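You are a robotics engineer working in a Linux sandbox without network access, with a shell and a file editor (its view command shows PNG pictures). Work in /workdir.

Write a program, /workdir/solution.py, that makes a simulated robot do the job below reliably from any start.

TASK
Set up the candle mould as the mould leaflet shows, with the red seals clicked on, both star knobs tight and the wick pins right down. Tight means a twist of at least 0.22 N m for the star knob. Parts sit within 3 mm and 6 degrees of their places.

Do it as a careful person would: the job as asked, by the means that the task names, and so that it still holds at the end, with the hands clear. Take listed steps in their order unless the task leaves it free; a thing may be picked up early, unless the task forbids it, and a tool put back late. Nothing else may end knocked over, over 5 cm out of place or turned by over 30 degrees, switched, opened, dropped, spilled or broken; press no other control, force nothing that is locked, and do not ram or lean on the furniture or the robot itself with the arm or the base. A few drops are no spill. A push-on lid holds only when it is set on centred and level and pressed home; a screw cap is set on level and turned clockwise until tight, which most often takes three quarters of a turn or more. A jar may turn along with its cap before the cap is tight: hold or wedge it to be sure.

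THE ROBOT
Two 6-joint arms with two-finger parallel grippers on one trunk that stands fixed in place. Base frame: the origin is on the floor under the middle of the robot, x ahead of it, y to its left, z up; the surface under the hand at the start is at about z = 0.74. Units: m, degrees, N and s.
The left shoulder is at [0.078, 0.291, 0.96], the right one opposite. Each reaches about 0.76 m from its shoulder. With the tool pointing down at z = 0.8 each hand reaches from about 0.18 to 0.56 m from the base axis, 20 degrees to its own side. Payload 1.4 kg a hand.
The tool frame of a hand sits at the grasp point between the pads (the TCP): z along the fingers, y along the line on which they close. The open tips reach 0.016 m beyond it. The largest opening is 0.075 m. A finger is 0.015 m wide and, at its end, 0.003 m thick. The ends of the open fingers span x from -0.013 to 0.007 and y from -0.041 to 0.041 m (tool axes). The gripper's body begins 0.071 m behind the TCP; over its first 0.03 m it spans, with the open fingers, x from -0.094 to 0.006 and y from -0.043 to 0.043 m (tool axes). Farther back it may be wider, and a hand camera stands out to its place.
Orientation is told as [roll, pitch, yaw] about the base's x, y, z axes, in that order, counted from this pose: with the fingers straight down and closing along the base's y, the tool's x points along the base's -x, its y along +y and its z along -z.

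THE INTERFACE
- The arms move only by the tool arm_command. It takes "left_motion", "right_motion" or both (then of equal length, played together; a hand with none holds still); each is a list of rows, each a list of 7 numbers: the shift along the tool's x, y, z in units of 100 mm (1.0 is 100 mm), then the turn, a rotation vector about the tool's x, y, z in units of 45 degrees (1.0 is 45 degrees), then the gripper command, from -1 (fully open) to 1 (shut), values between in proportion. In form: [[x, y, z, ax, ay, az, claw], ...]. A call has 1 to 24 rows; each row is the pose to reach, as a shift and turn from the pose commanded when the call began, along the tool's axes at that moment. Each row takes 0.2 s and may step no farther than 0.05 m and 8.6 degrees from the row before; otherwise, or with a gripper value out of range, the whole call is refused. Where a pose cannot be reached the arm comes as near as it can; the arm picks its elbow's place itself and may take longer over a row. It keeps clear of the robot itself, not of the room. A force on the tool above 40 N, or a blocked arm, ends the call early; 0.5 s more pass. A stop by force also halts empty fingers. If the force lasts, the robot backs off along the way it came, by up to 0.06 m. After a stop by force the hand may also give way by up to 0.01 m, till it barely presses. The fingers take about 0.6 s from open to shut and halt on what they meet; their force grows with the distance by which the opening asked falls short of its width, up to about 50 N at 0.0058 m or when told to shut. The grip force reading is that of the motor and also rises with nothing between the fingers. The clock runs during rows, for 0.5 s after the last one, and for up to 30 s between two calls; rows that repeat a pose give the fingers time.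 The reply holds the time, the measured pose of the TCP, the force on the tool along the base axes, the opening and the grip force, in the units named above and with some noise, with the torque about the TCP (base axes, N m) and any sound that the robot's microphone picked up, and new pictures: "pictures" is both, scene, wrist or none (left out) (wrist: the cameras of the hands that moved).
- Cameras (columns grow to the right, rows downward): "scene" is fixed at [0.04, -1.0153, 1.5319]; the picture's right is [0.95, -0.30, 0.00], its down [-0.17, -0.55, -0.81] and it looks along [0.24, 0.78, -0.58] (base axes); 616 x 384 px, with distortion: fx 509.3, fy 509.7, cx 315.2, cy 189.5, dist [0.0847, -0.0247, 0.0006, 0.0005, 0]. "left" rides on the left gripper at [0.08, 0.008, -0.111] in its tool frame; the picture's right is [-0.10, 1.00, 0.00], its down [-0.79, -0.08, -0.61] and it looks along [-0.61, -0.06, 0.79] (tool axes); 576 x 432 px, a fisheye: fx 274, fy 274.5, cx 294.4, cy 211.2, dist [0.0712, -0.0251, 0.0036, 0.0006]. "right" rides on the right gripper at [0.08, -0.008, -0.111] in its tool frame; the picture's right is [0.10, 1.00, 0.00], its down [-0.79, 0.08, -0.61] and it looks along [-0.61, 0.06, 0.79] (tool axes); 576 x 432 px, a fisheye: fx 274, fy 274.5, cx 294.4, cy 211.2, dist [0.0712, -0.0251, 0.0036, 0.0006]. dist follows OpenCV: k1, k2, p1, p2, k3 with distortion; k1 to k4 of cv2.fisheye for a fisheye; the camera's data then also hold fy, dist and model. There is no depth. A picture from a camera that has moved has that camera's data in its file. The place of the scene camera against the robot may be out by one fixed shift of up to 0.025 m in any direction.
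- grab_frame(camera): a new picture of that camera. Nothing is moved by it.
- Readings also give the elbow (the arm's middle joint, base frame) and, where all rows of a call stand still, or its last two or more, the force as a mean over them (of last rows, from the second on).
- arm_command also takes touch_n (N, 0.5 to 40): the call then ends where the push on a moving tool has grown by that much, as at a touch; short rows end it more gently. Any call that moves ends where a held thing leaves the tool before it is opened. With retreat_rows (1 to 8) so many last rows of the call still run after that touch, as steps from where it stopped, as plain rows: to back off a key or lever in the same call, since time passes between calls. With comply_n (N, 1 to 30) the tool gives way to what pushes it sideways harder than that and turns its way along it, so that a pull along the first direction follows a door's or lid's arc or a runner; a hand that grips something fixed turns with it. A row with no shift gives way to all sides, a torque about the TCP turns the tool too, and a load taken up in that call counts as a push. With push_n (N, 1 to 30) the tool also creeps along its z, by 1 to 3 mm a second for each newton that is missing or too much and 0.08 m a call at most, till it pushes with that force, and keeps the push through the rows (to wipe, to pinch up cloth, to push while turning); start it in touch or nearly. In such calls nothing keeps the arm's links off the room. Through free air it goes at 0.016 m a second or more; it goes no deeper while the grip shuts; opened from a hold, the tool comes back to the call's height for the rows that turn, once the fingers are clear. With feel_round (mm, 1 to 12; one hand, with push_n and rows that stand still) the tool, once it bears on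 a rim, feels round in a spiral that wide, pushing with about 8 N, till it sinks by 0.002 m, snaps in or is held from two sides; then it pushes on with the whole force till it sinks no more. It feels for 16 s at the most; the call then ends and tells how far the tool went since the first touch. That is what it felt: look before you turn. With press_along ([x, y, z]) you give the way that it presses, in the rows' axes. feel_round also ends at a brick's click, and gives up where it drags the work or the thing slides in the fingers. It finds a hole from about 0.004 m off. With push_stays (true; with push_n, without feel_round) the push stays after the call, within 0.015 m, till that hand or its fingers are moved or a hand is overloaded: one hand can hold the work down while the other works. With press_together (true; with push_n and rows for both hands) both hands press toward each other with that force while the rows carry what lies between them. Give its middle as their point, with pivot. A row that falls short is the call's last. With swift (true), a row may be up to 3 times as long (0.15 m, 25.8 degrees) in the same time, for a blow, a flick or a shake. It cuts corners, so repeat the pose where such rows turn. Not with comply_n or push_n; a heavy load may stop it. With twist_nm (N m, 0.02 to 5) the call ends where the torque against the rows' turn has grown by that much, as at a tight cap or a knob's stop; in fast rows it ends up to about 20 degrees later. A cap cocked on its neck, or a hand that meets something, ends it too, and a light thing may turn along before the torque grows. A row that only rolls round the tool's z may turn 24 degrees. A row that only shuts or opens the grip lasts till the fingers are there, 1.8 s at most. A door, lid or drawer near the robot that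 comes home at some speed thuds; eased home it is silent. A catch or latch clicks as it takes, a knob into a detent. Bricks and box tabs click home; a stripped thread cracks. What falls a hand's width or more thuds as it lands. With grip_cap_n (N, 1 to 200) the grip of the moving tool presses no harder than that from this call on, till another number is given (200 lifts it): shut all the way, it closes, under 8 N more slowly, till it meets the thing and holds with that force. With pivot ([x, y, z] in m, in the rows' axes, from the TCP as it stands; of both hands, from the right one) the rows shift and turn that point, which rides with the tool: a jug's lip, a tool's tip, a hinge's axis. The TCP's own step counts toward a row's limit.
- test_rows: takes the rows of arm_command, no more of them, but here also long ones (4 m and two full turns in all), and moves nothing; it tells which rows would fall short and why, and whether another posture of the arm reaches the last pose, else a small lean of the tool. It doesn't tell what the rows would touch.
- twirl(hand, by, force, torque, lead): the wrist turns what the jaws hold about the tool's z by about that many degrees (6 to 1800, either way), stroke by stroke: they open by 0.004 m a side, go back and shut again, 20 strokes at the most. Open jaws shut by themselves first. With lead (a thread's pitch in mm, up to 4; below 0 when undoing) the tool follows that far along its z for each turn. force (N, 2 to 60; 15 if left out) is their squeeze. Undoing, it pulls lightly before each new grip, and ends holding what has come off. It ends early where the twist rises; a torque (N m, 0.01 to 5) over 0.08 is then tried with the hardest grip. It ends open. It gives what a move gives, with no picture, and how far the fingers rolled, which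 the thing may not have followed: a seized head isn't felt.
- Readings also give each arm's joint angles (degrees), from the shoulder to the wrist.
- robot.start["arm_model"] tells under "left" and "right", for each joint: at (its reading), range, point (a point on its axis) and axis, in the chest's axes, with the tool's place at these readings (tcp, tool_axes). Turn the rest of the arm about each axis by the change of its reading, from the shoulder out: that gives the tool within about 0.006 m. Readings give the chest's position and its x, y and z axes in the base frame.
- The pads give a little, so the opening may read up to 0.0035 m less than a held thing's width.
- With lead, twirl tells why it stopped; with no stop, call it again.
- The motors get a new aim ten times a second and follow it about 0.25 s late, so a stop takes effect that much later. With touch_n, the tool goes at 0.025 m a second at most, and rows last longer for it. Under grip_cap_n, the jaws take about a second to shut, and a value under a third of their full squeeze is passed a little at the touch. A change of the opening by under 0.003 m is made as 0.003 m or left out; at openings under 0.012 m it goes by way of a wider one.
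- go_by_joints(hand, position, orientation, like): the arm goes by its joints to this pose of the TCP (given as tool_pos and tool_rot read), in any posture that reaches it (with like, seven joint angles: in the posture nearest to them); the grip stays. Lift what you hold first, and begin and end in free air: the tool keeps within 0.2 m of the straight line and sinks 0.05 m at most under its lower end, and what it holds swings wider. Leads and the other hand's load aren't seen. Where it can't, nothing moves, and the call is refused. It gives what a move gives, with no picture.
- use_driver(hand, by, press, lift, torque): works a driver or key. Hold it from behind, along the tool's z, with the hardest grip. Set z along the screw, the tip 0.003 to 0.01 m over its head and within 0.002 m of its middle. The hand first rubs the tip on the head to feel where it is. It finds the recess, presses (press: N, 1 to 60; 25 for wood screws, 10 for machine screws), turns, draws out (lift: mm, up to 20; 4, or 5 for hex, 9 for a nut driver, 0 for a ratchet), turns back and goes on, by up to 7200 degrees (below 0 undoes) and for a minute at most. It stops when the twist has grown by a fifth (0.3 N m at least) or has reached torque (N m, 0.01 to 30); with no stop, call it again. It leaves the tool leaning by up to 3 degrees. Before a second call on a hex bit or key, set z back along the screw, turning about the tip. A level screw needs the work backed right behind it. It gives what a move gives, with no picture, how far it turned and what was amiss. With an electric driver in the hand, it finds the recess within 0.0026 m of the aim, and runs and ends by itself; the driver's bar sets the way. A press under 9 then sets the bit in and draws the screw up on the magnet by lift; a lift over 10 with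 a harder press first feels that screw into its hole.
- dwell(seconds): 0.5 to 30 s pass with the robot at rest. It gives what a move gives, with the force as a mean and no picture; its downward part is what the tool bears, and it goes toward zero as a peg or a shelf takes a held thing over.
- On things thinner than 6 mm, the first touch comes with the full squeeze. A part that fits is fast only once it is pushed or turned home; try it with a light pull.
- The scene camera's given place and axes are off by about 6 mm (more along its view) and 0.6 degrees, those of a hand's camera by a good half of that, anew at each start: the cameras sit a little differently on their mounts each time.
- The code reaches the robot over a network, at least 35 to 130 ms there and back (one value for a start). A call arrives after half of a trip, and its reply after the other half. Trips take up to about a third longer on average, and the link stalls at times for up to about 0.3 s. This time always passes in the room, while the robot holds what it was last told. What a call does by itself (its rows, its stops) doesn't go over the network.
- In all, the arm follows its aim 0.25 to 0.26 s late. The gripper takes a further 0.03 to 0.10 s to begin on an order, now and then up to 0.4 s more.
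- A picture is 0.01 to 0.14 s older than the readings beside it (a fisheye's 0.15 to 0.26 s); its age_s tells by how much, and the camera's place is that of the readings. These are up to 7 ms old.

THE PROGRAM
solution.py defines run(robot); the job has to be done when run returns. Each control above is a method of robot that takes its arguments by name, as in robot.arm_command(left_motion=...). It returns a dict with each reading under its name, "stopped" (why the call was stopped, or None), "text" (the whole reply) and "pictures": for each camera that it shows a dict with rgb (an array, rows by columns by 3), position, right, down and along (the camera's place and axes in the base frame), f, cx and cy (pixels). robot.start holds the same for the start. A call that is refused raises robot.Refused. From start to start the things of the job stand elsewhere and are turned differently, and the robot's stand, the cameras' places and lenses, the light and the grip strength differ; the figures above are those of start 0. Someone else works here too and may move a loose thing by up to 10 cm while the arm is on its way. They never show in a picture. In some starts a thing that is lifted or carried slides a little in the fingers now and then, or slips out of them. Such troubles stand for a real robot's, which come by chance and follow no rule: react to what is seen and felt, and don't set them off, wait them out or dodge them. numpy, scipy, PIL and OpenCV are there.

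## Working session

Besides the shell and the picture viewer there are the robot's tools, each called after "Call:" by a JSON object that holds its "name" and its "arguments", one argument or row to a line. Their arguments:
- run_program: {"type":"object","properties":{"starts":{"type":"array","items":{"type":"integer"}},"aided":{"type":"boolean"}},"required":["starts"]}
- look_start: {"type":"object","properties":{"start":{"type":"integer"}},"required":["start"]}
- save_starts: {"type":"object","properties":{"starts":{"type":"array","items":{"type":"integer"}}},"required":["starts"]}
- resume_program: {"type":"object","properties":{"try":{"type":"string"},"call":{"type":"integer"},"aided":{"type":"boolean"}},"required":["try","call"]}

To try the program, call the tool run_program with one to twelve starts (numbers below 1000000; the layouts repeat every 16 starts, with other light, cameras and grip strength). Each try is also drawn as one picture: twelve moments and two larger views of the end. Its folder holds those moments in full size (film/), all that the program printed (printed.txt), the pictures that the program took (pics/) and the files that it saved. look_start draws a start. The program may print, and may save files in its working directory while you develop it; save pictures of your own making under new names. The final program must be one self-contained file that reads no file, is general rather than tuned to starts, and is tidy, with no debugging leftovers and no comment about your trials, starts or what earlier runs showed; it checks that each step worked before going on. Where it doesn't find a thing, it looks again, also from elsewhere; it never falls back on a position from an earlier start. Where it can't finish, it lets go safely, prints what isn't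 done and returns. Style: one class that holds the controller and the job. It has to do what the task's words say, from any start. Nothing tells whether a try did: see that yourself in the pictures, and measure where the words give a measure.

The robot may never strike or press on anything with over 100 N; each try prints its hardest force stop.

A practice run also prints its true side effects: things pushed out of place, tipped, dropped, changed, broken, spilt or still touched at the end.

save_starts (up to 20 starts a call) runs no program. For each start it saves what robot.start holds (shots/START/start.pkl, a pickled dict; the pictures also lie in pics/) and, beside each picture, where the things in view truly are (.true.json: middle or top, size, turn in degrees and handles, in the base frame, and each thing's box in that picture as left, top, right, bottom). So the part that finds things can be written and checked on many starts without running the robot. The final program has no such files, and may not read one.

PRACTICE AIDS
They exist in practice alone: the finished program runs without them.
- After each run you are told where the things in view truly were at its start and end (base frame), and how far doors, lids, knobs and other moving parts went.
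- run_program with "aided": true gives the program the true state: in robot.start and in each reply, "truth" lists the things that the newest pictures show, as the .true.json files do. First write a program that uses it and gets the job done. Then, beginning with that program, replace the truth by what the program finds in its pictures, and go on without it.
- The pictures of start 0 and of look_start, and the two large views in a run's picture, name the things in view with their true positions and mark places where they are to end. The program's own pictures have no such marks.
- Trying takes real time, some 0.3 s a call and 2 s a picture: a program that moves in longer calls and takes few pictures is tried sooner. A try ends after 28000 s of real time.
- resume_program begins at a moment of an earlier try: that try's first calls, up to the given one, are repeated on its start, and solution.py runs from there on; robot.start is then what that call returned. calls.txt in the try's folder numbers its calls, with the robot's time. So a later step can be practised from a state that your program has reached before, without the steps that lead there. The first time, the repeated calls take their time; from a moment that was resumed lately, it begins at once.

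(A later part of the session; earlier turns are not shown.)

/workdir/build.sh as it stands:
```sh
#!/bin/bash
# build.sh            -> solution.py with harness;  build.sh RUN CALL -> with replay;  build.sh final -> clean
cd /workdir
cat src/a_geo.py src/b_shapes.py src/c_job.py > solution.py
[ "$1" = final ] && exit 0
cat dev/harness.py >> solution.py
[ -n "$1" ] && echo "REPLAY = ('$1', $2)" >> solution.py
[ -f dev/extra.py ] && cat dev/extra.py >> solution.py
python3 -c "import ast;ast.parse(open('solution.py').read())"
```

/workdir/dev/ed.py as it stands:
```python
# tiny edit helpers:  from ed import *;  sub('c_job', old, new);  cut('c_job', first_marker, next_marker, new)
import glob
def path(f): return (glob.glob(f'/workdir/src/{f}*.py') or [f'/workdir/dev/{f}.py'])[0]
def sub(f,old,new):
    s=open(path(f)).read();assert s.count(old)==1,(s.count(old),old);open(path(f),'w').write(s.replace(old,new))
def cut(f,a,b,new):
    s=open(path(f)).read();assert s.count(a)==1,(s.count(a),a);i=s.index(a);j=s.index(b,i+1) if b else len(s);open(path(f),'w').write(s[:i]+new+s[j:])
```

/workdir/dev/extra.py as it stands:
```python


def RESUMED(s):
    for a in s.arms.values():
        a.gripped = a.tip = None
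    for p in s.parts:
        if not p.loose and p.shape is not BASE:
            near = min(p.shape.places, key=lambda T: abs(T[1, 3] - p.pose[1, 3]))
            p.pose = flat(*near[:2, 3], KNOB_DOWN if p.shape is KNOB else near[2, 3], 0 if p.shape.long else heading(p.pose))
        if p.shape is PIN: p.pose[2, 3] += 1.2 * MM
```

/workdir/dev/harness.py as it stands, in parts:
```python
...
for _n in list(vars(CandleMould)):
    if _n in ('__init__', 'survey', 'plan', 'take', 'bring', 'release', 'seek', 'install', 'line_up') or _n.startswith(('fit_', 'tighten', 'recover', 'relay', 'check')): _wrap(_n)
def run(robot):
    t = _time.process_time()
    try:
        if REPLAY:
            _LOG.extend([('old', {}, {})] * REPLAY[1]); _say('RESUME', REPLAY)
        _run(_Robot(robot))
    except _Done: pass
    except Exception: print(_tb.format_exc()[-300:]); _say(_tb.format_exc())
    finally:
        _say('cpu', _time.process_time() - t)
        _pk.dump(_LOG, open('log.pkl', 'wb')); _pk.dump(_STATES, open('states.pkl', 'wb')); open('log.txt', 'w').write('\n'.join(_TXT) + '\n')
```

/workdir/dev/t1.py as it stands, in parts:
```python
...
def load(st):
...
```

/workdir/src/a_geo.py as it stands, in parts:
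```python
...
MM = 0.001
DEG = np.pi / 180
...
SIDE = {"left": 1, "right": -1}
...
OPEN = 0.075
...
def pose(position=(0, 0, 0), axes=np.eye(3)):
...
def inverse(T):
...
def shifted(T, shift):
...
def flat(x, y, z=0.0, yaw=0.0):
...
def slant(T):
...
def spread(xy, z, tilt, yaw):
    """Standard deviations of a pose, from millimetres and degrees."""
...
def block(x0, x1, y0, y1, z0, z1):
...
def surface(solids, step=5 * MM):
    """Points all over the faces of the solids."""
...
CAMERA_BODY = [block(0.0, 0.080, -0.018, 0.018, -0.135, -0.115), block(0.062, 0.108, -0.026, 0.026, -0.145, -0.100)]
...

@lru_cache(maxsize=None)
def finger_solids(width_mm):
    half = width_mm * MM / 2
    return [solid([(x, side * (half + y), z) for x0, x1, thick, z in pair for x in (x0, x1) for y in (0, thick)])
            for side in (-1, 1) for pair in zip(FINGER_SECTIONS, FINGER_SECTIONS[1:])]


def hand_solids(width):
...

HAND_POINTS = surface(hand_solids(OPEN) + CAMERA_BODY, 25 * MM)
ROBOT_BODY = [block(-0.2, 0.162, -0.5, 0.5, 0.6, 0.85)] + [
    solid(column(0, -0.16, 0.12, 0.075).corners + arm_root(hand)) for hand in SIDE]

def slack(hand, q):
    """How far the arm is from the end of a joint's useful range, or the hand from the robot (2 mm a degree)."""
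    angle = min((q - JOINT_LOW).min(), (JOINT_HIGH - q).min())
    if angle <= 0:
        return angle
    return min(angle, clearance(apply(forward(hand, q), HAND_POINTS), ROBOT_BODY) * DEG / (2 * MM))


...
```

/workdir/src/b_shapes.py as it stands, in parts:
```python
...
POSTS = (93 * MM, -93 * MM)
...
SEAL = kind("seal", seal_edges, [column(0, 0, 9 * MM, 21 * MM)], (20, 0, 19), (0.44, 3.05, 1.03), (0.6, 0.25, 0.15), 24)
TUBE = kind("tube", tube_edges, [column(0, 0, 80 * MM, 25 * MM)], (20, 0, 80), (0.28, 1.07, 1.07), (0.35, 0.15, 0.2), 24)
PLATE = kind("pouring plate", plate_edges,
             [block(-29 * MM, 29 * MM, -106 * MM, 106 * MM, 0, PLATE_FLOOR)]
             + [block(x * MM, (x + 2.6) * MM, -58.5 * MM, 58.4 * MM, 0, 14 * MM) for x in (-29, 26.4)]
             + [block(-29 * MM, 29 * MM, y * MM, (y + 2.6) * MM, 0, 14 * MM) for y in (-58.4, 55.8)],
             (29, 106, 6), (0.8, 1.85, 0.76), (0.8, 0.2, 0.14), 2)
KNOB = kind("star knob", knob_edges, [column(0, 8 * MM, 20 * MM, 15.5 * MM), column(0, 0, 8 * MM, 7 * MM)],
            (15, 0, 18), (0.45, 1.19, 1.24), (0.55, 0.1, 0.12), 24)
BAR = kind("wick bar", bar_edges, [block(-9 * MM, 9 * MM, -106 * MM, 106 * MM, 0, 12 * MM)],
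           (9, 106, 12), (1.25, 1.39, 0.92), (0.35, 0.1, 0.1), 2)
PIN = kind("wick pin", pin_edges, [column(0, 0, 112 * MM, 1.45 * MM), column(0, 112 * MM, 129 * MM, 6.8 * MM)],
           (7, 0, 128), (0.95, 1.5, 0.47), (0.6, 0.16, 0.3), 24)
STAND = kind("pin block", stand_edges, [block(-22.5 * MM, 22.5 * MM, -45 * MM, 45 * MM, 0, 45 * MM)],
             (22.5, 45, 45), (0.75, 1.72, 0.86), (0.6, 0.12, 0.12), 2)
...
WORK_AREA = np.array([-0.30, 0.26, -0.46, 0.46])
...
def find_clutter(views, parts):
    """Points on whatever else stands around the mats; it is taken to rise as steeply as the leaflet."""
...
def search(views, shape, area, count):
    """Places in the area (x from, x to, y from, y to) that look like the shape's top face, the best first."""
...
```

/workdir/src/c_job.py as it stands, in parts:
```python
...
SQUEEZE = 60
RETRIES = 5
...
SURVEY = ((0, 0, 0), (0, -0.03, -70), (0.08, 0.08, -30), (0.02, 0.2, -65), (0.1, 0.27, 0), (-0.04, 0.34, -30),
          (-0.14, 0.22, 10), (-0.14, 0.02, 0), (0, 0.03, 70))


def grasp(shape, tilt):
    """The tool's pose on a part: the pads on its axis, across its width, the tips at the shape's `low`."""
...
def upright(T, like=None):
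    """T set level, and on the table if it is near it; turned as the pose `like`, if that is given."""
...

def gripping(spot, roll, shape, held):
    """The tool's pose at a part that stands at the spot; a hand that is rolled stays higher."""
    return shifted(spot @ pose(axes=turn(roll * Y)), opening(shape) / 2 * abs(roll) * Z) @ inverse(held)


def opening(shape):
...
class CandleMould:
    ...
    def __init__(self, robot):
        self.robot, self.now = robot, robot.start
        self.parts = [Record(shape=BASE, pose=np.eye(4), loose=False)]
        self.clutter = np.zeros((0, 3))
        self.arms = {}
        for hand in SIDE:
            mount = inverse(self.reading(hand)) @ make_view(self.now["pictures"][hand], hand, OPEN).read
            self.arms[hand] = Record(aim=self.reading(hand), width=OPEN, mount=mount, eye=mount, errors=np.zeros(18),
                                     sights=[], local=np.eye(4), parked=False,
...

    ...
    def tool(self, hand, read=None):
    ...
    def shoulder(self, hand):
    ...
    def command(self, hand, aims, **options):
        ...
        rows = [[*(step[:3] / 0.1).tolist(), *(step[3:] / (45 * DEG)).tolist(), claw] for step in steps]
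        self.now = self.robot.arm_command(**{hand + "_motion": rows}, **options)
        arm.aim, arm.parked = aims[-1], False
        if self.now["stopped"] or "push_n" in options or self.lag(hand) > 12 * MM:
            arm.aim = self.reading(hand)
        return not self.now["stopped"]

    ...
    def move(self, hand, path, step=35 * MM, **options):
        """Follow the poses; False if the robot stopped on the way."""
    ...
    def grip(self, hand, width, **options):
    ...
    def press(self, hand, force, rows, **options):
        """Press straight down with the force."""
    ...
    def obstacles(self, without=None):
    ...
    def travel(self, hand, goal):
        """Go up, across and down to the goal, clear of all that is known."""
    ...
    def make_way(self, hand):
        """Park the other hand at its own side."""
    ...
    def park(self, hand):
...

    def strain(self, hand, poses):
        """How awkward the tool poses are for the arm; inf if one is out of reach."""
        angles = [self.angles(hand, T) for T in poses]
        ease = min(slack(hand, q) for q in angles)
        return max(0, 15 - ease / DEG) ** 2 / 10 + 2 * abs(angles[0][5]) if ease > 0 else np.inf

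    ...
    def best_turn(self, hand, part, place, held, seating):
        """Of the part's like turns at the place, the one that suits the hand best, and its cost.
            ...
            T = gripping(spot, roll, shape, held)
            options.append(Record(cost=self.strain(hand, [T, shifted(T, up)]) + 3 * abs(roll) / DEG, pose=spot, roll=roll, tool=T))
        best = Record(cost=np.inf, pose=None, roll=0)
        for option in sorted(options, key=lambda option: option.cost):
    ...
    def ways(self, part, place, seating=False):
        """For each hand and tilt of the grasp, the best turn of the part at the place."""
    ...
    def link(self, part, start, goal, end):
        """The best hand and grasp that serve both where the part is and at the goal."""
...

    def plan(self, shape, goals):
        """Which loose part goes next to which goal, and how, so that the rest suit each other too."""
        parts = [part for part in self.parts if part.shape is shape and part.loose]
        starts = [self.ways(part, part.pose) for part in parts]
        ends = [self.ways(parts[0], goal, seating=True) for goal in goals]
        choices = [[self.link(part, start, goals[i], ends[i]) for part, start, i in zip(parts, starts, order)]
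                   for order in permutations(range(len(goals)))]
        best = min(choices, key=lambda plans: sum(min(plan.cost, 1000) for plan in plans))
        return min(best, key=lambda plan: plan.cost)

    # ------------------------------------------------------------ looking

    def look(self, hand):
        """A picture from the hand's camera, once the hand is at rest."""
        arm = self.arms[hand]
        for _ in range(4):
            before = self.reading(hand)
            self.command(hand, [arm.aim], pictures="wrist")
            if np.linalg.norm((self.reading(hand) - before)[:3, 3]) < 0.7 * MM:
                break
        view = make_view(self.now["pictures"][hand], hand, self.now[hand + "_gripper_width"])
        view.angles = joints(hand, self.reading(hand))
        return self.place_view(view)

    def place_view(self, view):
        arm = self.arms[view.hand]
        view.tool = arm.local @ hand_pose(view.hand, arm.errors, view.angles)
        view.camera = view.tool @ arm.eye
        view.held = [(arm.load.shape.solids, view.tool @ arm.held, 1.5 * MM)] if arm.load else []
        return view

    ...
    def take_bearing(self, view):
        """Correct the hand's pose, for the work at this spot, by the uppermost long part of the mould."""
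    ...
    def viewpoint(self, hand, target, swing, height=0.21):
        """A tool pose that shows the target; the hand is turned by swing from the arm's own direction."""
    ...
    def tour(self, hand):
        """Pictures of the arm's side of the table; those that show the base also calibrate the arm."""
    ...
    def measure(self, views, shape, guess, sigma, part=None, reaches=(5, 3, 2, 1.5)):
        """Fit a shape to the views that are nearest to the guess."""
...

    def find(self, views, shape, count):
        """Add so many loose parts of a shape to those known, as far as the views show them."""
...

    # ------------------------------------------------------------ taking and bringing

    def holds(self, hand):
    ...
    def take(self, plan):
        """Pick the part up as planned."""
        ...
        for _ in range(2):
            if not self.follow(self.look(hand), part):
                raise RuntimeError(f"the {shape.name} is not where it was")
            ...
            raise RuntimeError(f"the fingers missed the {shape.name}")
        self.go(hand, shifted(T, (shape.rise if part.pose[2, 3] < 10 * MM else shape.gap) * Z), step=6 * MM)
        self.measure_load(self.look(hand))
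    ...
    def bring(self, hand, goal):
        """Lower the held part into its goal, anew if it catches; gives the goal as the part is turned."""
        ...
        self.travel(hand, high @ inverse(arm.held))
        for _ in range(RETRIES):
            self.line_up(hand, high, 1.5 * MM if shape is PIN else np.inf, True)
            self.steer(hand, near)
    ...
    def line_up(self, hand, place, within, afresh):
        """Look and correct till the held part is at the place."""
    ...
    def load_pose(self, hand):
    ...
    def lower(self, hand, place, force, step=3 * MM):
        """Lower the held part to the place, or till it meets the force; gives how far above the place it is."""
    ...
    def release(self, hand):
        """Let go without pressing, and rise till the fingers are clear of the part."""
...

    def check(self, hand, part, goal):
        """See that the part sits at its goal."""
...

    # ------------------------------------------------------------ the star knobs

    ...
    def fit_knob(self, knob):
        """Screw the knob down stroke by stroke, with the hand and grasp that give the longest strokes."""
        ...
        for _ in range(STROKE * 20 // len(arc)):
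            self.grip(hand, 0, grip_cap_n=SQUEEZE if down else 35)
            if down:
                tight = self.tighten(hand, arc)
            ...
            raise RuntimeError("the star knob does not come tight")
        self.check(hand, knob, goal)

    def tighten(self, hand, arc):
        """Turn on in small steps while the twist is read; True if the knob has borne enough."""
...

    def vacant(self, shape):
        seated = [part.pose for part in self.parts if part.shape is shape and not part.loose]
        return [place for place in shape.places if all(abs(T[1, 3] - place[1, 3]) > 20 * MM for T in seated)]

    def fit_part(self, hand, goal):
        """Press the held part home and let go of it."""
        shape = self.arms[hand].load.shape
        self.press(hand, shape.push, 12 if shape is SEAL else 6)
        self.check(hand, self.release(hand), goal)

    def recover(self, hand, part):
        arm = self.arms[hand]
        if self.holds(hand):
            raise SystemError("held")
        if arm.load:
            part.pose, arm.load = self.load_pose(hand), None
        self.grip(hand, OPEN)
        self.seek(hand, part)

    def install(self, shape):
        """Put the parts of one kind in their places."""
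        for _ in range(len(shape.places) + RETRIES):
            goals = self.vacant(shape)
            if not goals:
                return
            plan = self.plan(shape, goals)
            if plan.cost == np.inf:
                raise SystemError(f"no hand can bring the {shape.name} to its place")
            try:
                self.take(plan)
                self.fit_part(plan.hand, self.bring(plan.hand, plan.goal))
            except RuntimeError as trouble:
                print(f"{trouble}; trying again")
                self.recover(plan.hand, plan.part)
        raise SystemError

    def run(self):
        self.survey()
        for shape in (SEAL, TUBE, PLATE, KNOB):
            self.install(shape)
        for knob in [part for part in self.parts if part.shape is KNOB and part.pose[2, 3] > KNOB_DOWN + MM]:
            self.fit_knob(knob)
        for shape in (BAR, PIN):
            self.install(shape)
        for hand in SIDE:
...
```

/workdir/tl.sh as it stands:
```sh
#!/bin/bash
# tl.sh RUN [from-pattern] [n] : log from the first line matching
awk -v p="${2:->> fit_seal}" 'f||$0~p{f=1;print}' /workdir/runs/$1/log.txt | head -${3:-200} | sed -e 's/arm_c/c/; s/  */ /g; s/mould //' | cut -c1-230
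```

```bash
cd /workdir && ./tl.sh 021_start5 RESUME 400 | grep -v "c1P\|c1 \|SNAP\|fit wick pin" | awk '/true/{if(p)print;next}{p=/touch_n|push_n/;print}' | cut -c1-200
```

```text
RESUME ('015_start5', 493)
>> survey
>> install seal
>> install tube
>> install pouring plate
>> install star knob
>> install wick bar
>> install wick pin
>> plan wick pin
 plan right cost 20 tilt 20 from [129 -204] to [0 -30]
>> take
#494 945s r c20 [120.5 -205.1 174.2] [-1 -20 0] F [-2 1 -0] [-0.05 -0.03 0.01] w36.0 0N 
#495 946s r c2 [121.3 -203.6 173.6] [-1 -20 0] F [2 -0 0] [0.01 0.01 0.03] w32.0 0N 
#500 951s r c5 {'touch_n': 12} [123.4 -201.9 142.3] [-1 -20 0] F [0 0 1] [0.02 0.03 0.01] w32.0 0N 
#501 952s r c3 [123.9 -201.7 135.6] [-1 -20 -0] F [-2 1 -1] [-0.02 0.01 0.04] w32.0 0N 
#502 953s r c2 {'grip_cap_n': 60} [123.8 -201.7 135.5] [-1 -20 -0] F [1 -1 1] [-0.02 0.02 -0.01] w12.5 56N 
#503 956s r c9 [124.6 -202.4 189.8] [-1 -20 -0] load[130.6 -202.7 59.3][-0.0 -0.3 -1.4] F [-2 1 -1] [-0.02 -0.02 0.02] w12.5 56N 
>> bring right
#505 960s r c16 [-4.8 -32.4 274.4] [15 -20 0] load[-0.6 -30.8 144.0][0.0 0.6 14.9] F [2 1 1] [-0.02 0.03 -0.01] w12.5 56N 
>> line_up right
 fit wick bar v[506] s0.84/241 b-0.0 [0.1 0.3 119.9][-0.0 -0.1 0.2] d [0.1 0.3 0.2] [-0.0 -0.1 0.2]
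 lined [-0.7 -31.1 143.6][0.1 0.7 14.8]
#507 962s r c3 [-5.9 -31.1 265.3] [15 -20 0] load[-1.7 -29.4 134.8][0.1 0.6 15.1] F [-0 1 -1] [-0.02 -0.02 0.01] w12.5 56N 
>> line_up right
 fit wick bar v[508] s0.81/232 b-0.0 [-0.0 -0.1 119.8][-0.1 -0.1 0.2] d [-0.0 -0.1 0.1] [-0.1 -0.1 0.2]
 fit wick bar v[510] s0.82/238 b-0.0 [0.0 -0.5 119.8][-0.1 -0.1 0.2] d [0.0 -0.5 0.1] [-0.1 -0.1 0.2]
 fit wick bar v[512] s0.81/234 b-0.0 [-0.2 0.3 119.7][-0.1 -0.1 0.2] d [-0.2 0.3 0.0] [-0.1 -0.1 0.2]
 lined [-0.0 -30.0 135.5][-0.1 -0.0 14.9]
#513 972s r c24 {'touch_n': 5} [-4.8 -31.9 197.4] [15 -21 -0] load[1.5 -30.2 66.9][-0.0 -0.3 14.9] F [0 -0 1] [0.00 0.02 -0.02] w12.5 56N 
 true wick pin [0 -30 133] -75.0 0 foot 68
#514 975s r c16 {'touch_n': 5} [-4.9 -31.0 150.9] [15 -21 -0] load[1.2 -29.4 20.5][-0.1 -0.2 15.0] F [0 -1 1] [-0.02 0.04 -0.02] w12.5 56N 
 true wick pin [1 -30 86] -75.0 0 foot 22
>> fit_part right
#515 977s r c6 {'push_n': 12, 'press_along': [0.36, 0.0, 0.93]} [-4.7 -31.2 148.5] [15 -21 -0] load[1.9 -29.4 18.1][-0.0 -0.4 15.0] F [-2 -1 11] [0.03 0.13 0.01] w12.5 56N 
 true wick pin [1 -30 85] -75.0 0 foot 21
>> release right
#517 979s r c2 [-4.4 -30.9 149.9] [15 -21 -0] F [0 -0 0] [-0.02 0.01 0.01] w32.3 0N 
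#518 981s r c3 [-3.0 -30.5 173.3] [15 -21 -0] F [0 -0 -2] [-0.02 -0.02 0.02] w32.3 0N 
>> check right wick pin
 fit wick bar v[519] s0.78/234 b0.0 [-0.7 0.3 120.0][0.0 -0.1 0.3] d [-0.7 0.3 0.3] [0.0 -0.1 0.3]
>> plan wick pin
 plan right cost 20 tilt 20 from [126 -250] to [0 30]
>> take
#520 986s r c16 [116.6 -248.7 174.4] [-16 -21 0] F [-4 0 -1] [-0.01 -0.01 0.04] w32.3 0N 
#521 986s r c2 [116.6 -248.8 174.6] [-16 -21 0] F [-4 1 0] [0.03 0.02 0.02] w32.3 0N 
#526 991s r c5 {'touch_n': 12} [119.4 -248.2 140.9] [-17 -20 0] F [-0 -0 0] [-0.01 0.01 0.03] w32.3 0N 
#527 992s r c3 [118.5 -247.8 134.7] [-17 -20 0] F [-1 -1 1] [0.02 0.01 0.04] w32.3 0N 
#528 993s r c2 {'grip_cap_n': 60} [119.4 -248.2 134.9] [-17 -20 0] F [-3 2 -1] [0.00 -0.04 -0.01] w12.5 56N 
#529 996s r c9 [120.8 -248.5 189.1] [-16 -20 -0] load[126.7 -250.1 58.6][-0.0 -0.2 -16.4] F [-4 1 -1] [-0.02 -0.05 -0.02] w12.5 55N 
>> bring right
#531 1000s r c16 [-5.8 26.4 274.7] [29 -18 -0] load[-0.9 29.1 144.1][-0.2 0.4 29.4] F [2 1 1] [0.00 0.03 0.01] w12.5 56N 
>> line_up right
 fit wick bar v[532] s0.85/211 b0.0 [-0.0 -0.4 119.5][-0.0 -0.1 0.2] d [-0.0 -0.4 -0.2] [-0.0 -0.1 0.2]
 lined [-1.0 29.4 144.7][-0.2 0.5 29.3]
#533 1003s r c4 [-5.6 26.5 264.9] [30 -19 0] load[-0.9 29.6 134.7][-0.1 0.3 29.7] F [1 1 1] [-0.04 0.01 -0.01] w12.5 56N 
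>> line_up right
 fit wick bar v[534] s0.84/198 b0.0 [0.3 -0.5 119.7][-0.0 -0.1 0.1] d [0.3 -0.5 0.0] [-0.0 -0.1 0.1]
 fit wick bar v[536] s0.84/207 b0.0 [-0.0 -0.7 119.7][-0.1 -0.1 0.1] d [-0.0 -0.7 -0.0] [-0.1 -0.1 0.1]
 lined [0.5 30.4 135.6][-0.1 0.0 29.8]
#537 1010s r c24 {'touch_n': 5} [-4.8 27.6 197.2] [30 -19 -0] load[0.8 31.0 67.1][-0.1 -0.1 30.0] F [-0 -0 1] [-0.03 0.04 -0.01] w12.5 56N 
 true wick pin [-1 29 134] -45.0 0 foot 69
#538 1014s r c16 {'touch_n': 5} [-4.6 26.7 152.9] [30 -19 -0] load[1.3 30.0 22.7][-0.1 -0.3 30.1] F [-1 -0 -1] [0.05 0.01 -0.01] w12.5 55N stopped in row 16 (right hand): the force on the tool changed
 true wick pin [0 -30 85] -75.0 0 foot 21
 true wick pin [0 29 89] -45.0 1 foot 24
>> fit_part right
#539 1016s r c6 {'push_n': 12, 'press_along': [0.33, 0.0, 0.95]} [-4.6 26.7 148.0] [30 -19 -0] load[1.3 30.1 17.8][-0.1 -0.3 30.1] F [-4 -1 11] [-0.04 0.07 0.02] w12.5 56N 
 true wick pin [0 -30 85] -75.0 0 foot 21
 true wick pin [0 29 86] -45.0 1 foot 21
>> release right
#541 1019s r c2 [-4.2 27.3 150.3] [30 -19 -0] F [-1 0 0] [-0.03 0.02 0.00] w32.3 0N 
#542 1020s r c3 [-3.3 28.2 173.1] [30 -19 -0] F [-1 -1 -2] [0.04 -0.07 0.01] w32.3 0N 
>> check right wick pin
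 fit wick bar v[543] s0.71/209 b0.1 [-0.6 -0.4 120.1][-0.0 -0.1 0.2] d [-0.6 -0.4 0.4] [-0.0 -0.1 0.2]
#544 1022s l c3 [-230.3 636.9 281.5] [52 -13 -1] F [1 1 0] [0.00 0.01 0.03] w68.3 0N 
#545 1027s r c22 [-232.9 -293.2 279.7] [-48 -15 1] F [0 -0 2] [0.02 0.02 -0.02] w32.3 0N 
cpu 2.127750115
```

View /workdir/runs/021_start5/film.png

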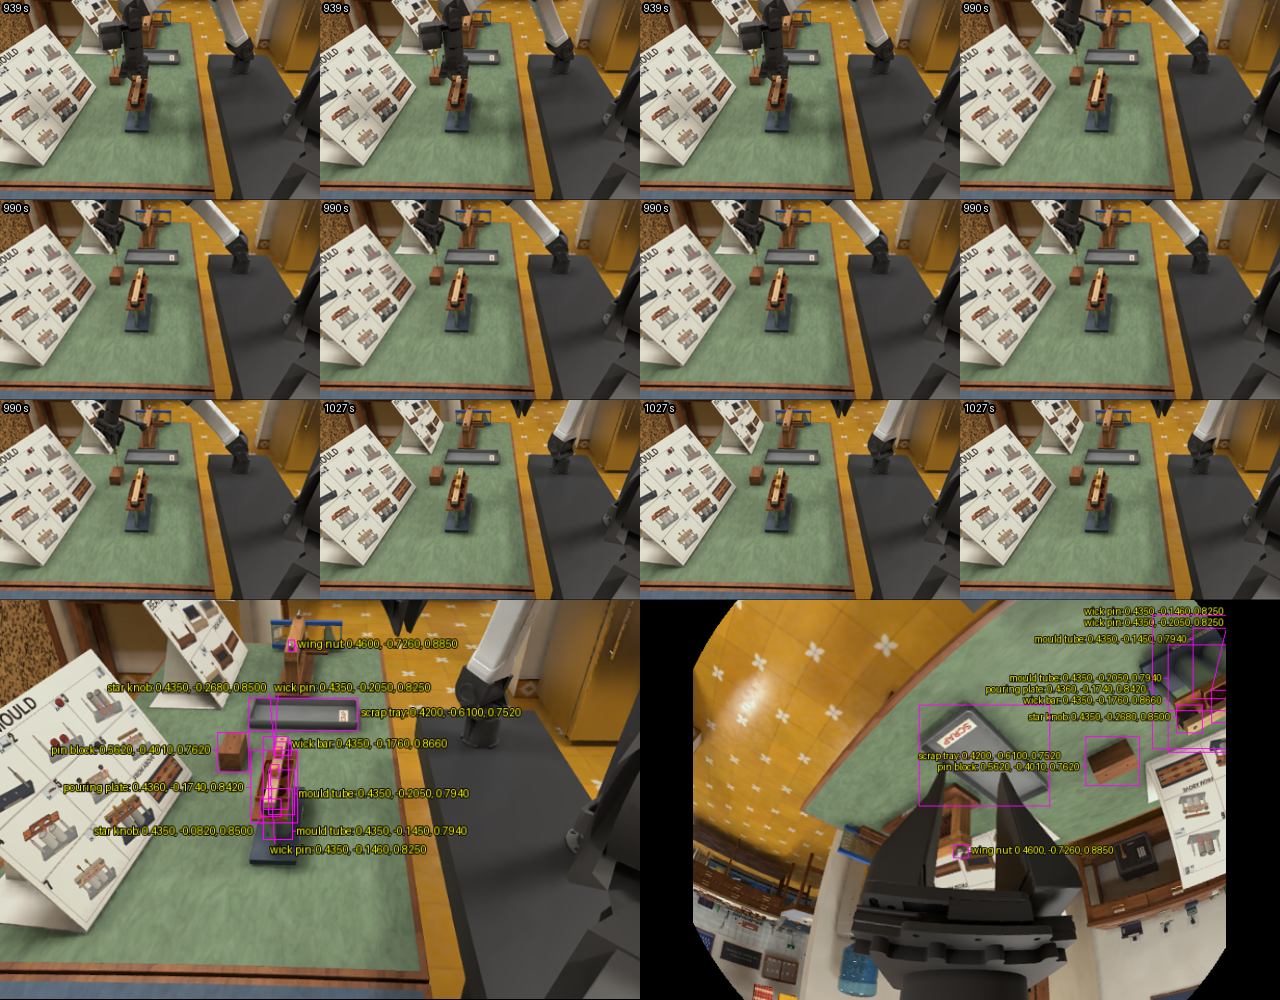

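```bash
cd /workdir && grep -A2 ">> check" runs/021_start5/log.txt | cut -c1-150 | head -3; grep -h -A12 ">> check" runs/021_start5/log.txt runs/015_start5/log.txt runs/015_start0/log.txt | grep "check\|fit " | cut -c1-150; grep -h -i "snap\b\|click\|thud" runs/015*/log.txt | grep -v SNAP | cut -c1-60,180-420; cat dev/feas.py; cat dev/lay.py
```

```text
>> check right wick pin
#519 981s r arm_c1P  [-3.0 -30.5 173.3] [15 -21 -0]  F [1 -0 -0] [0.04 0.00 -0.01] w32.3 0N  
   fit wick bar v[519] s0.78/234 b0.0 [-0.7 0.3 120.0][0.0 -0.1 0.3] d [-0.7 0.3 0.3] [0.0 -0.1 0.3]
>> check right wick pin
   fit wick bar v[519] s0.78/234 b0.0 [-0.7 0.3 120.0][0.0 -0.1 0.3] d [-0.7 0.3 0.3] [0.0 -0.1 0.3]
   fit wick pin v[519] s0.93/46 b0.2 [0.1 -29.8 19.8][-0.1 0.2 15.0] d [0.1 0.2 -0.0] [-0.1 0.2 0.0]
   fit wick pin v[522] s0.99/102 b0.3 [124.3 -250.0 4.8][-0.5 -0.1 -16.4] d [-1.2 0.5 -0.8] [-0.5 0.0 0.0]
>> check right wick pin
   fit wick bar v[543] s0.71/209 b0.1 [-0.6 -0.4 120.1][-0.0 -0.1 0.2] d [-0.6 -0.4 0.4] [-0.0 -0.1 0.2]
   fit wick pin v[543] s0.96/42 b0.2 [-0.0 30.3 19.6][0.2 0.2 30.0] d [-0.0 0.3 -0.2] [0.2 0.2 0.0]
>> check right seal
   fit mould base v[100] s0.81/435 b-0.0 [-0.2 0.4 0.3][-0.0 0.0 0.1] d [-0.2 0.4 0.3] [-0.0 0.0 0.1]
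   fit seal v[100] s0.88/89 b-0.3 [3.1 30.7 17.6][-0.7 4.7 -30.0] d [3.1 0.7 4.6] [0.6 4.6 0.0]
>> check left seal
   fit mould base v[154] s0.70/210 b-0.3 [0.8 0.3 1.0][0.0 0.0 0.2] d [0.8 0.3 1.0] [0.0 0.0 0.2]
   fit seal v[154] s0.81/89 b-0.5 [0.0 -30.0 13.7][-1.2 -1.9 -45.0] d [0.0 -0.0 0.7] [-1.8 -1.2 -0.0]
>> check right tube
   fit mould base v[193] s0.95/263 b0.1 [-0.1 1.0 0.3][0.1 -0.0 0.1] d [-0.1 1.0 0.3] [0.1 -0.0 0.1]
   fit tube v[193] s0.74/193 b0.0 [-0.0 -29.5 13.9][0.2 -0.5 30.0] d [-0.0 0.5 0.9] [0.3 -0.4 0.0]
>> check left tube
   fit mould base v[232] s0.82/216 b0.4 [0.2 0.6 -0.1][-0.1 0.0 -0.1] d [0.2 0.6 -0.1] [-0.1 0.0 -0.1]
   fit tube v[232] s0.83/193 b0.3 [0.1 29.5 13.3][-0.2 -0.1 -60.0] d [0.1 -0.5 0.3] [-0.2 0.0 -0.0]
>> check right pouring plate
   fit mould base v[260] s0.72/46 b0.0 [-0.2 0.5 -0.0][0.0 0.0 0.1] d [-0.2 0.5 -0.0] [0.0 0.0 0.1]
   fit pouring plate v[260] s0.94/325 b-0.1 [0.2 1.0 94.5][0.4 -0.4 0.1] d [0.2 1.0 -0.0] [0.4 -0.4 0.1]
>> check right star knob
   fit mould base v[364] s0.94/154 b0.1 [0.5 -0.7 0.0][0.1 -0.0 0.0] d [0.5 -0.7 0.0] [0.1 -0.0 0.0]
   fit star knob v[364] s0.57/103 b-0.0 [-0.3 -92.4 100.0][1.1 0.8 -68.9] d [-0.3 0.6 0.5] [1.3 0.1 -3.9]
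   fit star knob v[364] s0.24/99 b0.2 [-0.7 -92.7 99.8][0.2 -0.1 -45.2] d [-0.7 0.3 0.3] [0.1 -0.2 -0.2]
   fit star knob v[364] s0.35/106 b0.1 [-0.5 -93.8 98.8][0.4 -0.7 -23.4] d [-0.5 -0.8 -0.7] [0.3 -0.7 1.6]
>> check right star knob
   fit mould base v[459] s0.28/52 b-0.2 [0.1 -0.5 -0.0][0.0 -0.1 0.0] d [0.1 -0.5 -0.0] [0.0 -0.1 0.0]
   fit star knob v[459] s0.20/94 b0.1 [-0.1 94.2 99.6][-0.3 1.0 85.2] d [-0.1 1.2 0.1] [-0.8 0.4 0.2]
   fit star knob v[459] s0.95/103 b0.1 [-0.0 93.0 100.1][-0.0 -0.7 109.0] d [-0.0 0.0 0.6] [0.5 -0.4 4.0]
   fit star knob v[459] s0.49/105 b-0.0 [-0.5 93.1 99.5][1.0 1.3 117.8] d [-0.5 0.1 0.0] [-0.6 1.2 -7.2]
>> check right wick bar
   fit mould base v[493] s0.44/21 b-0.1 [0.5 0.0 0.1][-0.0 0.0 0.0] d [0.5 0.0 0.1] [-0.0 0.0 0.0]
   fit wick bar v[493] s0.86/185 b0.0 [-0.1 -0.5 120.2][-0.0 -0.5 0.1] d [-0.1 -0.5 0.7] [-0.0 -0.5 0.1]
>> check right wick pin
   fit mould base v[602] s0.64/177 b-0.1 [0.2 0.6 -0.2][0.0 -0.1 0.1] d [0.2 0.6 -0.2] [0.0 -0.1 0.1]
   fit wick pin v[602] s0.93/42 b-0.4 [-0.1 -29.7 19.0][-0.6 -0.2 15.0] d [-0.1 0.3 0.5] [-0.6 -0.3 -0.0]
>> check left seal
   fit mould base v[99] s0.92/258 b0.3 [1.0 0.5 0.8][-0.1 0.1 0.2] d [1.0 0.5 0.8] [-0.1 0.1 0.2]
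   fit seal v[99] s0.86/89 b-0.5 [-0.0 29.9 13.0][-0.9 -0.1 -135.0] d [-0.0 -0.1 0.0] [-0.4 0.6 0.0]
>> check right seal
   fit mould base v[140] s0.95/260 b0.6 [0.7 -0.4 0.9][0.0 0.1 -0.1] d [0.7 -0.4 0.9] [0.0 0.1 -0.1]
   fit seal v[140] s0.92/71 b-0.6 [-0.5 -30.0 12.7][2.1 -0.7 135.0] d [-0.5 -0.0 -0.3] [1.1 1.3 -0.0]
>> check right tube
   fit mould base v[167] s0.97/270 b0.3 [-0.6 1.6 0.5][0.0 -0.1 0.2] d [-0.6 1.6 0.5] [0.0 -0.1 0.2]
   fit tube v[167] s0.78/193 b-0.1 [-0.1 -29.6 13.5][0.1 -0.2 30.0] d [-0.1 0.4 0.5] [0.2 -0.1 0.0]
>> check left tube
   fit mould base v[200] s0.82/199 b0.3 [-0.0 0.5 0.8][-0.1 -0.2 0.0] d [-0.0 0.5 0.8] [-0.1 -0.2 0.0]
   fit tube v[200] s0.79/193 b0.2 [0.8 29.4 13.2][-0.5 -0.5 -60.0] d [0.8 -0.6 0.2] [-0.6 -0.2 -0.0]
>> check right pouring plate
   fit mould base v[230] s0.88/24 b0.0 [-0.4 -0.0 -0.0][0.0 -0.1 0.0] d [-0.4 -0.0 -0.0] [0.0 -0.1 0.0]
   fit pouring plate v[230] s0.95/309 b0.1 [0.1 1.6 94.8][-0.0 -0.3 0.1] d [0.1 1.6 0.3] [-0.0 -0.3 0.1]
#92 163s l arm_c12 {'push_n': 27, 'press_along': [-0.04, 0.0d: snap
#134 226s r arm_c12 {'push_n': 27, 'press_along': [-0.01, -0eard: snap
#148 248s l arm_c12 {'push_n': 27, 'press_along': [0.6, -0.0eard: snap
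# planner feasibility on true layouts
import sys,time;sys.path.insert(0,'/workdir/dev')
from rp import *
from lay import layout
NAMES={'mould seal':SEAL,'mould tube':TUBE,'pouring plate':PLATE,'star knob':KNOB,'wick bar':BAR,'wick pin':PIN,'pin block':STAND}
def job(s):
    L=layout(s);b=[t for t in L if t['name']=='mould base'];b=b[0]['centre'] if b else (.435,-.075)
    j=object.__new__(CandleMould);j.parts=[Record(shape=BASE,pose=np.eye(4),loose=False)];j.clutter=np.zeros((0,3));j.arms={}
    for h in SIDE:
        e=np.zeros(18);e[:2]=.435-b[0],-.15-b[1];j.arms[h]=Record(errors=e,local=np.eye(4),load=None,held=None)
    for t in L:
        if t['name'] in NAMES:
            sh=NAMES[t['name']];j.parts.append(Record(shape=sh,loose=True,pose=flat(t['centre'][0]-b[0],t['centre'][1]-b[1],.006*(sh is PIN),(t['yaw']+90)*DEG)))
    return j,b
if __name__=='__main__':
  for s in eval(sys.argv[1]):
    j,b=job(s);o=[];t0=time.time()
    for sh in (SEAL,TUBE,PLATE,KNOB,BAR,PIN):
        goals=list(sh.places)
        while goals and any(p.shape is sh and p.loose for p in j.parts):
            p=j.plan(sh,goals);o.append(f"{sh.name.split()[-1]}:{p.hand[0]}{180-round(slant(p.held)/DEG)}{"%+.0f"%(p.roll/DEG) if p.roll else ""}/{p.cost:.0f}")
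            p.part.pose,p.part.loose=p.goal,False;goals=[g for g in goals if g is not p.goal]
    print(s,b[:2],' '.join(o),f'{time.time()-t0:.0f}s',flush=True)
import json,glob,pickle,numpy as np
def layout(s):
    T={}
    for f in sorted(glob.glob(f'shots/{s}/pics/*.true.json')):
        for t in json.load(open(f))['things']:
            T[(t['name'],tuple(t['centre']))]=t
    return list(T.values())
if __name__=='__main__':
  for s in range(16):
    L=layout(s);o=[]
    for n,k in (('mould base','B'),('mould seal','s'),('mould tube','t'),('pouring plate','P'),('star knob','k'),('wick bar','W'),('pin block','b'),('mould leaflet','L')):
        for t in L:
            if t['name']==n: o.append(f"{k}({t['centre'][0]*1e3:.0f},{t['centre'][1]*1e3:.0f}"+(f",{t['yaw']:.0f}" if k in 'PWbL' else '')+')')
    print(s,' '.join(o))
```

```bash
cd /workdir && rm dev/extra.py && cp src/c_job.py dev/c_job_v3.py && python3 - <<'EOF'
import sys; sys.path.insert(0,'/workdir/dev')
from ed import *
sub('a_geo','''HAND_POINTS = surface(hand_solids(OPEN) + CAMERA_BODY, 25 * MM)
ROBOT_BODY''','''@lru_cache(maxsize=None)
def hand_points(width):
    return surface(hand_solids(width) + CAMERA_BODY, 25 * MM)


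ROBOT_BODY''')
sub('a_geo','def slack(hand, q):','def slack(hand, q, width=0.0):')
sub('a_geo','HAND_POINTS), ROBOT_BODY)','hand_points(width)), ROBOT_BODY)')
sub('c_job','def strain(self, hand, poses):','def strain(self, hand, poses, width):')
sub('c_job','ease = min(slack(hand, q) for q in angles)','ease = min(slack(hand, q, width) for q in angles)')
sub('c_job','''            options.append(Record(cost=self.strain(hand, [T, shifted(T, up)]) + 3 * abs(roll) / DEG, pose=spot, roll=roll, tool=T))
''','''            cost = self.strain(hand, [T, shifted(T, up)], opening(shape)) + 3 * abs(roll) / DEG
            options.append(Record(cost=cost, pose=spot, roll=roll, tool=T))
''')
EOF
python3 dev/feas.py "(2,15)"; python3 dev/lay.py; python3 - <<'EOF'
import pickle
L=pickle.load(open('/workdir/runs/015_start0/log.pkl','rb'))
print({k:v for k,v in L[92][2].items() if k not in('pictures','truth','text')}.keys(), repr(L[92][2].get('heard')), repr(L[93][2].get('heard')))
EOF
```

```text
2 [0.385, -0.075] seal:l0/0 seal:r10/18 tube:l0/7 tube:r20/27 plate:l15/38 knob:r0/1 knob:r0/7 bar:r0+4/37 pin:r15/17 pin:r20/20 12s
15 [0.385, -0.125] seal:r0/4 seal:l0/16 tube:r0/1 tube:l15/16 plate:r0/9 knob:r0/1 knob:r0/3 bar:r20+8/69 pin:r15/16 pin:r15/17 9s
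0 B(435,-75) s(475,108) s(377,76) t(540,-13) t(541,-106) P(270,66,-79) k(431,-255) k(407,-376) W(319,-181,-111) b(515,-269,-63) L(711,-75,-84)
1 B(435,-75) s(319,172) s(517,65) t(508,141) t(597,113) P(318,-189,-102) k(420,-274) k(357,-351) W(603,-272,-85) b(531,-257,-98)
2 B(385,-75) s(476,196) s(365,117) t(506,86) t(549,-36) P(231,41,-79) k(494,-108) k(364,-360) W(209,-280,92) b(470,-293,-108)
3 B(385,-125) s(445,44) s(373,53) t(438,160) t(529,-45) P(253,71,116) k(410,-317) k(556,-415) W(263,-370,-141) b(488,-262,-89) L(678,-138,-88)
4 B(435,-225) s(418,42) s(532,-70) t(561,-182) t(306,-283) P(302,-91,-90) k(548,-348) k(373,-453) W(319,-452,84) b(560,-467,-87)
5 B(435,-175) s(305,95) s(451,-1) t(554,18) t(551,-169) P(300,-59,60) k(543,-311) k(417,-431) W(325,-332,-94) b(562,-401,-92)
6 B(435,-75) s(480,219) s(389,124) t(521,30) t(594,116) P(267,143,93) k(446,-237) k(334,-186) W(399,-393,-12) b(578,-182,-90)
7 B(485,-75) s(567,156) s(482,96) t(616,-61) t(395,-118) P(311,-37,-92) k(529,-240) k(525,-335) W(399,-302,119)
8 B(385,-125) s(393,54) s(287,-57) t(479,95) t(482,-69) P(298,194,95) k(472,-190) k(434,-325) W(257,-216,-108) b(512,-318,-81)
9 B(435,-75) s(439,165) s(520,26) t(536,156) t(543,-92) P(294,-249,91) k(364,-234) k(467,-294) W(303,11,81) b(567,-259,-102)
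10 B(485,-225) s(446,53) s(485,-43) t(603,-68) t(624,-173) P(307,-86,89) k(416,-430) k(496,-429) W(386,-151,88)
11 B(385,-225) s(498,27) s(425,-38) t(284,-150) t(546,-94) P(287,75,88) k(471,-324) k(331,-488) W(256,-290,126)
12 s(385,187) s(435,81) t(513,103) t(575,2) P(279,-29,-111) k(539,-123) k(507,-371) W(332,-324,122) b(563,-281,-101)
13 B(435,-175) s(497,83) s(329,-89) t(299,-174) t(351,75) P(232,21,-93) k(394,-362) k(544,-498) W(531,-188,-84) b(515,-394,-111)
14 B(435,-175) s(540,-7) s(440,-9) t(557,82) t(288,-190) P(311,15,-80) k(552,-289) k(433,-340) W(290,-355,-128) b(514,-443,-67)
15 B(385,-125) s(294,152) s(367,99) t(484,117) t(269,-208) P(278,-14,-94) k(326,-304) k(533,-416) W(199,66,100) b(485,-269,-101) L(669,-120,-83)
dict_keys(['stopped', 'clock', 'left_tool_pos', 'left_tool_rot', 'left_wrist_force', 'left_mean force', 'left_ft_torque', 'left_gripper_width', 'left_finger_force', 'left_joint angles', 'left_elbow', 'right_tool_pos', 'right_tool_rot', 'right_wrist_force', 'right_mean force', 'right_ft_torque', 'right_gripper_width', 'right_finger_force', 'right_joint angles', 'right_elbow', "left joints allow a turn about the tool's z of", 'chest position', 'chest axes', 'heard']) 'snap' None
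```

```bash
cd /workdir && python3 - <<'EOF'
import sys; sys.path.insert(0,'/workdir/dev')
from ed import *
sub('c_job','''          (-0.14, 0.22, 10), (-0.14, 0.02, 0), (0, 0.03, 70))
''','''          (-0.14, 0.22, 10), (-0.14, 0.02, 0), (0, 0.03, 70))
AROUND = [np.array([x, y, 0]) for x in (-0.13, 0, 0.12) for y in (-0.3, -0.18, -0.06, 0.06, 0.18, 0.3)]
ORDER = (SEAL, TUBE, PLATE, KNOB, BAR, PIN)
''')
sub('c_job','''        self.clutter = np.zeros((0, 3))
''','''        self.clutter, self.tight = np.zeros((0, 3)), []
''')
sub('c_job','''        self.now = self.robot.arm_command(**{hand + "_motion": rows}, **options)
''','''        try:
            self.now = self.robot.arm_command(**{hand + "_motion": rows}, **options)
        except self.robot.Refused as refusal:
            raise RuntimeError(f"a move was refused: {refusal}") from refusal
''')
cut('c_job','    def plan(self, shape, goals):','    # ------------------------------------------------------------ looking','''    def plan(self, shape, goals):
        """Which loose part goes next to which goal, and how, so that the rest suit each other too."""
        parts = [part for part in self.known(shape) if part.loose]
        starts = [self.ways(part, part.pose) for part in parts]
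        ends = [self.ways(parts[0], goal, seating=True) for goal in goals]
        choices = [[self.link(part, start, goals[i], ends[i]) for part, start, i in zip(parts, starts, order)]
                   for order in permutations(range(len(goals)))]
        best = min(choices, key=lambda plans: sum(min(plan.cost, 1000) for plan in plans))
        return min(best, key=lambda plan: plan.cost)

    def free_places(self, part):
        """Where the part can be set down on the table, the nearest to the mould first; a pin only in its block."""
        if part.shape is PIN:
            return [part.pose]
        points, extent = self.obstacles(without=part)[:, :2], np.abs(part.shape.points[:, :2]).max(0) + 20 * MM
        yaws = np.arange(0, 180, 45 if part.shape.long else 180) * DEG
        places = [flat(*spot, yaw) for spot in sorted(AROUND, key=np.linalg.norm) for yaw in yaws]
        return [T for T in places if (np.abs((points - T[:2, 3]) @ T[:2, :2]) > extent).any(1).all()]

    def detour(self, part, goal):
        """A plan to a free place from which the part can be brought to the goal."""
        start, end = self.ways(part, part.pose), self.ways(part, goal, seating=True)
        for place in self.free_places(part):
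            between = self.ways(part, place, seating=True)
            plan = self.link(part, start, place, between)
            if plan.cost + self.link(part, between, goal, end).cost < np.inf:
                return plan
        raise RuntimeError(f"no hand can bring the {part.shape.name} to its place")

''')
cut('c_job','    def find(self, views, shape, count):','    # ------------------------------------------------------------ taking and bringing','''    def known(self, shape):
        return [part for part in self.parts if part.shape is shape]

    def missing(self, shape):
        return (1 if shape is STAND else len(shape.places)) - len(self.known(shape))

    def vacant(self, shape):
        seated = [part.pose for part in self.known(shape) if not part.loose]
        return [place for place in shape.places if all(abs(T[1, 3] - place[1, 3]) > 20 * MM for T in seated)]

    def find(self, views, shape):
        """Add the missing parts of a shape to those known, as far as the views show them."""
        if shape is PIN:
            guesses = [stand.pose @ flat(0, y * MM, 6 * MM) for stand in self.known(STAND) for y in (-23.5, 23.5)]
        else:
            guesses = [guess for _, guess in search(views, shape, WORK_AREA, 4)]
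        if shape is next((other for other in ORDER if self.vacant(other)), None):
            guesses += self.vacant(shape)
        fits = [self.measure(views, shape, guess, spread(4, 2, 0.3, 8)) for guess in guesses]
        for found in sorted(fits, key=lambda found: -found.score):
            apart = all(np.linalg.norm((part.pose - found.pose)[:3, 3]) > 18 * MM for part in self.parts
                        if part.loose or part.shape is shape)
            if self.missing(shape) and apart and found.score > 0.5 and found.seen > 40:
                self.parts.append(Record(shape=shape, pose=found.pose, loose=True))

    def follow(self, views, part):
        """Measure a loose part anew; False if the views don't show it where it was."""
        guess, sigma = (upright(part.pose), spread(3, 1, 0.3, 4)) if on_table(part.pose) else (part.pose, spread(3, 3, 3, 4))
        found = self.measure(views, part.shape, guess, sigma, part, (10, 7, 5, 3, 2, 1.5))
        if found.score > 0.45:
            part.pose = found.pose
        return found.score > 0.45

    def review(self, views, spot):
        """Forget the loose parts near the spot that have left their places, and find those that are missing."""
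        gone = [part for part in self.parts
                if part.loose and np.linalg.norm(part.pose[:2, 3] - spot[:2]) < 0.12 and not self.follow(views, part)]
        self.parts = [part for part in self.parts if not any(part is other for other in gone)]
        for shape in (STAND, *ORDER):
            if self.missing(shape):
                self.find(views, shape)

    def survey(self):
        views = self.tour("right") + self.tour("left")
        self.review(views, np.zeros(3))
        self.clutter = find_clutter(views, self.parts)

    def seek(self, shape, spot):
        """Look from several sides at the spot, then at others, till all parts of the shape are known."""
        for target in [spot * (1, 1, 0), *sorted(AROUND, key=lambda other: np.linalg.norm(other - spot))]:
            hand = min(SIDE, key=lambda hand: np.linalg.norm(target - self.shoulder(hand)))
            self.make_way(hand)
            self.grip(hand, OPEN)
            views = []
            for T in [self.viewpoint(hand, target, swing * DEG) for swing in (-55, 0, 55)]:
                if T is not None:
                    self.travel(hand, T)
                    views.append(self.look(hand))
            if views:
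                self.review(views, target)
            if not self.missing(shape):
                return
        raise RuntimeError(f"a {shape.name} is not to be found")

''')
sub('c_job','''def gripping(spot''','''def on_table(T):
    return T[2, 3] < 9 * MM


def gripping(spot''')
sub('c_job','self.follow(self.look(hand), part)','self.follow([self.look(hand)], part)')
sub('c_job','shape.rise if part.pose[2, 3] < 10 * MM else shape.gap','shape.rise if on_table(part.pose) else shape.gap')
sub('c_job','''        for _ in range(RETRIES):
            self.line_up(hand, high''','''        for _ in range(3 * RETRIES if shape is PIN else RETRIES):
            self.line_up(hand, high''')
cut('c_job','    def check(self, hand, part, goal):','    # ------------------------------------------------------------ the star knobs','''    def put_down(self, hand, places):
        """Set the held part down at the first of the places that suits the hand."""
        arm = self.arms[hand]
        turns = (self.best_turn(hand, arm.load, place, arm.held, True).pose for place in places)
        place = next((T for T in turns if T is not None), upright(arm.load.pose))
        self.travel(hand, shifted(place, arm.load.shape.rise * Z) @ inverse(arm.held))
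        self.lower(hand, shifted(place, -4 * MM * Z), 5)
        self.release(hand)

    def check(self, hand, part, goal):
        """See that the part sits at its goal; a second look is from a little higher."""
        for _ in range(2):
            view = self.look(hand)
            self.take_bearing(view)
            found = self.measure([view], part.shape, goal, spread(1.5, 2, 2, 2), part, (8, 5, 3, 2, 1.5))
            miss = np.abs(found.pose - goal)[:3, 3]
            if found.score > 0.4 and (miss < (2.5 * MM, 2.5 * MM, 1.8 * MM)).all() and slant(found.pose) < 4.5 * DEG:
                part.pose, part.loose = goal, False
                return
            self.move(hand, [shifted(self.tool(hand), 20 * MM * Z)])
        if part.loose:
            part.pose = found.pose
        raise RuntimeError(f"the {part.shape.name} does not sit right")

''')
sub('c_job','''            self.grip(hand, 0, grip_cap_n=SQUEEZE if down else 35)
''','''            if self.grip(hand, 0, grip_cap_n=SQUEEZE if down else 35) < KNOB.width - 10 * MM:
                raise RuntimeError("the fingers missed the star knob")
''')
sub('c_job','''        self.check(hand, knob, goal)
''','''        self.check(hand, knob, goal)
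        self.tight.append(knob)
''')
cut('c_job','''    def vacant(self, shape):
        seated = [part.pose for part in self.parts''','def run(robot):','''    def fit_part(self, hand, goal):
        """Press the held part home, a seal till it clicks, and let go of it."""
        shape = self.arms[hand].load.shape
        for _ in range(3 if shape is SEAL else 1):
            self.press(hand, shape.push, 12 if shape is SEAL else 6)
            if self.now.get("heard"):
                break
        self.check(hand, self.release(hand), goal)

    def recover(self, hand, part):
        """Get the hand free after a trouble, and see where the part has got to."""
        arm = self.arms[hand]
        if self.holds(hand):
            self.put_down(hand, self.free_places(part))
        elif arm.load:
            part.pose, arm.load = self.load_pose(hand), None
        self.grip(hand, opening(part.shape))
        self.seek(part.shape, part.pose[:3, 3])

    def install(self, shape):
        """Put the parts of one kind in their places."""
        troubles = 0
        while self.vacant(shape):
            if self.missing(shape):
                self.seek(shape, np.zeros(3))
            plan = self.plan(shape, self.vacant(shape))
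            direct = plan.cost < np.inf
            plan = plan if direct else self.detour(plan.part, plan.goal)
            try:
                self.take(plan)
                if direct:
                    self.fit_part(plan.hand, self.bring(plan.hand, plan.goal))
                else:
                    self.put_down(plan.hand, [plan.goal])
                    raise RuntimeError(f"the {shape.name} needs another grasp")
            except RuntimeError as trouble:
                troubles += 1
                if troubles > RETRIES + len(shape.places):
                    raise
                print(f"{trouble}; looking again")
                self.recover(plan.hand, plan.part)

    def tighten_knobs(self):
        for knob in self.known(KNOB):
            for attempt in range(RETRIES):
                try:
                    self.fit_knob(knob)
                    break
                except RuntimeError as trouble:
                    for hand in SIDE:
                        self.grip(hand, opening(KNOB))
                    if attempt == RETRIES - 1:
                        raise
                    print(f"{trouble}; trying again")

    def withdraw(self):
        """Set down what a hand still holds, and take both hands out of the way."""
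        for hand in sorted(SIDE, key=lambda hand: self.arms[hand].parked):
            try:
                if self.holds(hand):
                    self.put_down(hand, self.free_places(self.arms[hand].load))
                if not self.arms[hand].parked:
                    self.park(hand)
            except RuntimeError as trouble:
                print(f"While withdrawing, {trouble}.")

    def run(self):
        try:
            self.survey()
            for shape in ORDER:
                self.install(shape)
                if shape is KNOB:
                    self.tighten_knobs()
            print("The candle mould is set up.")
        except RuntimeError as trouble:
            undone = [f"{len(self.vacant(shape))} x {shape.name} to fit" for shape in ORDER if self.vacant(shape)]
            undone += [f"{len(POSTS) - len(self.tight)} x star knob to tighten"] * (len(self.tight) < len(POSTS))
            print(f"Stopped, because {trouble}. Not done: {', '.join(undone)}.")
        self.withdraw()


''')
sub('harness',"'install', 'line_up')","'install', 'line_up', 'put_down', 'detour', 'review')")
EOF
./build.sh
```

```text
(no output)
```

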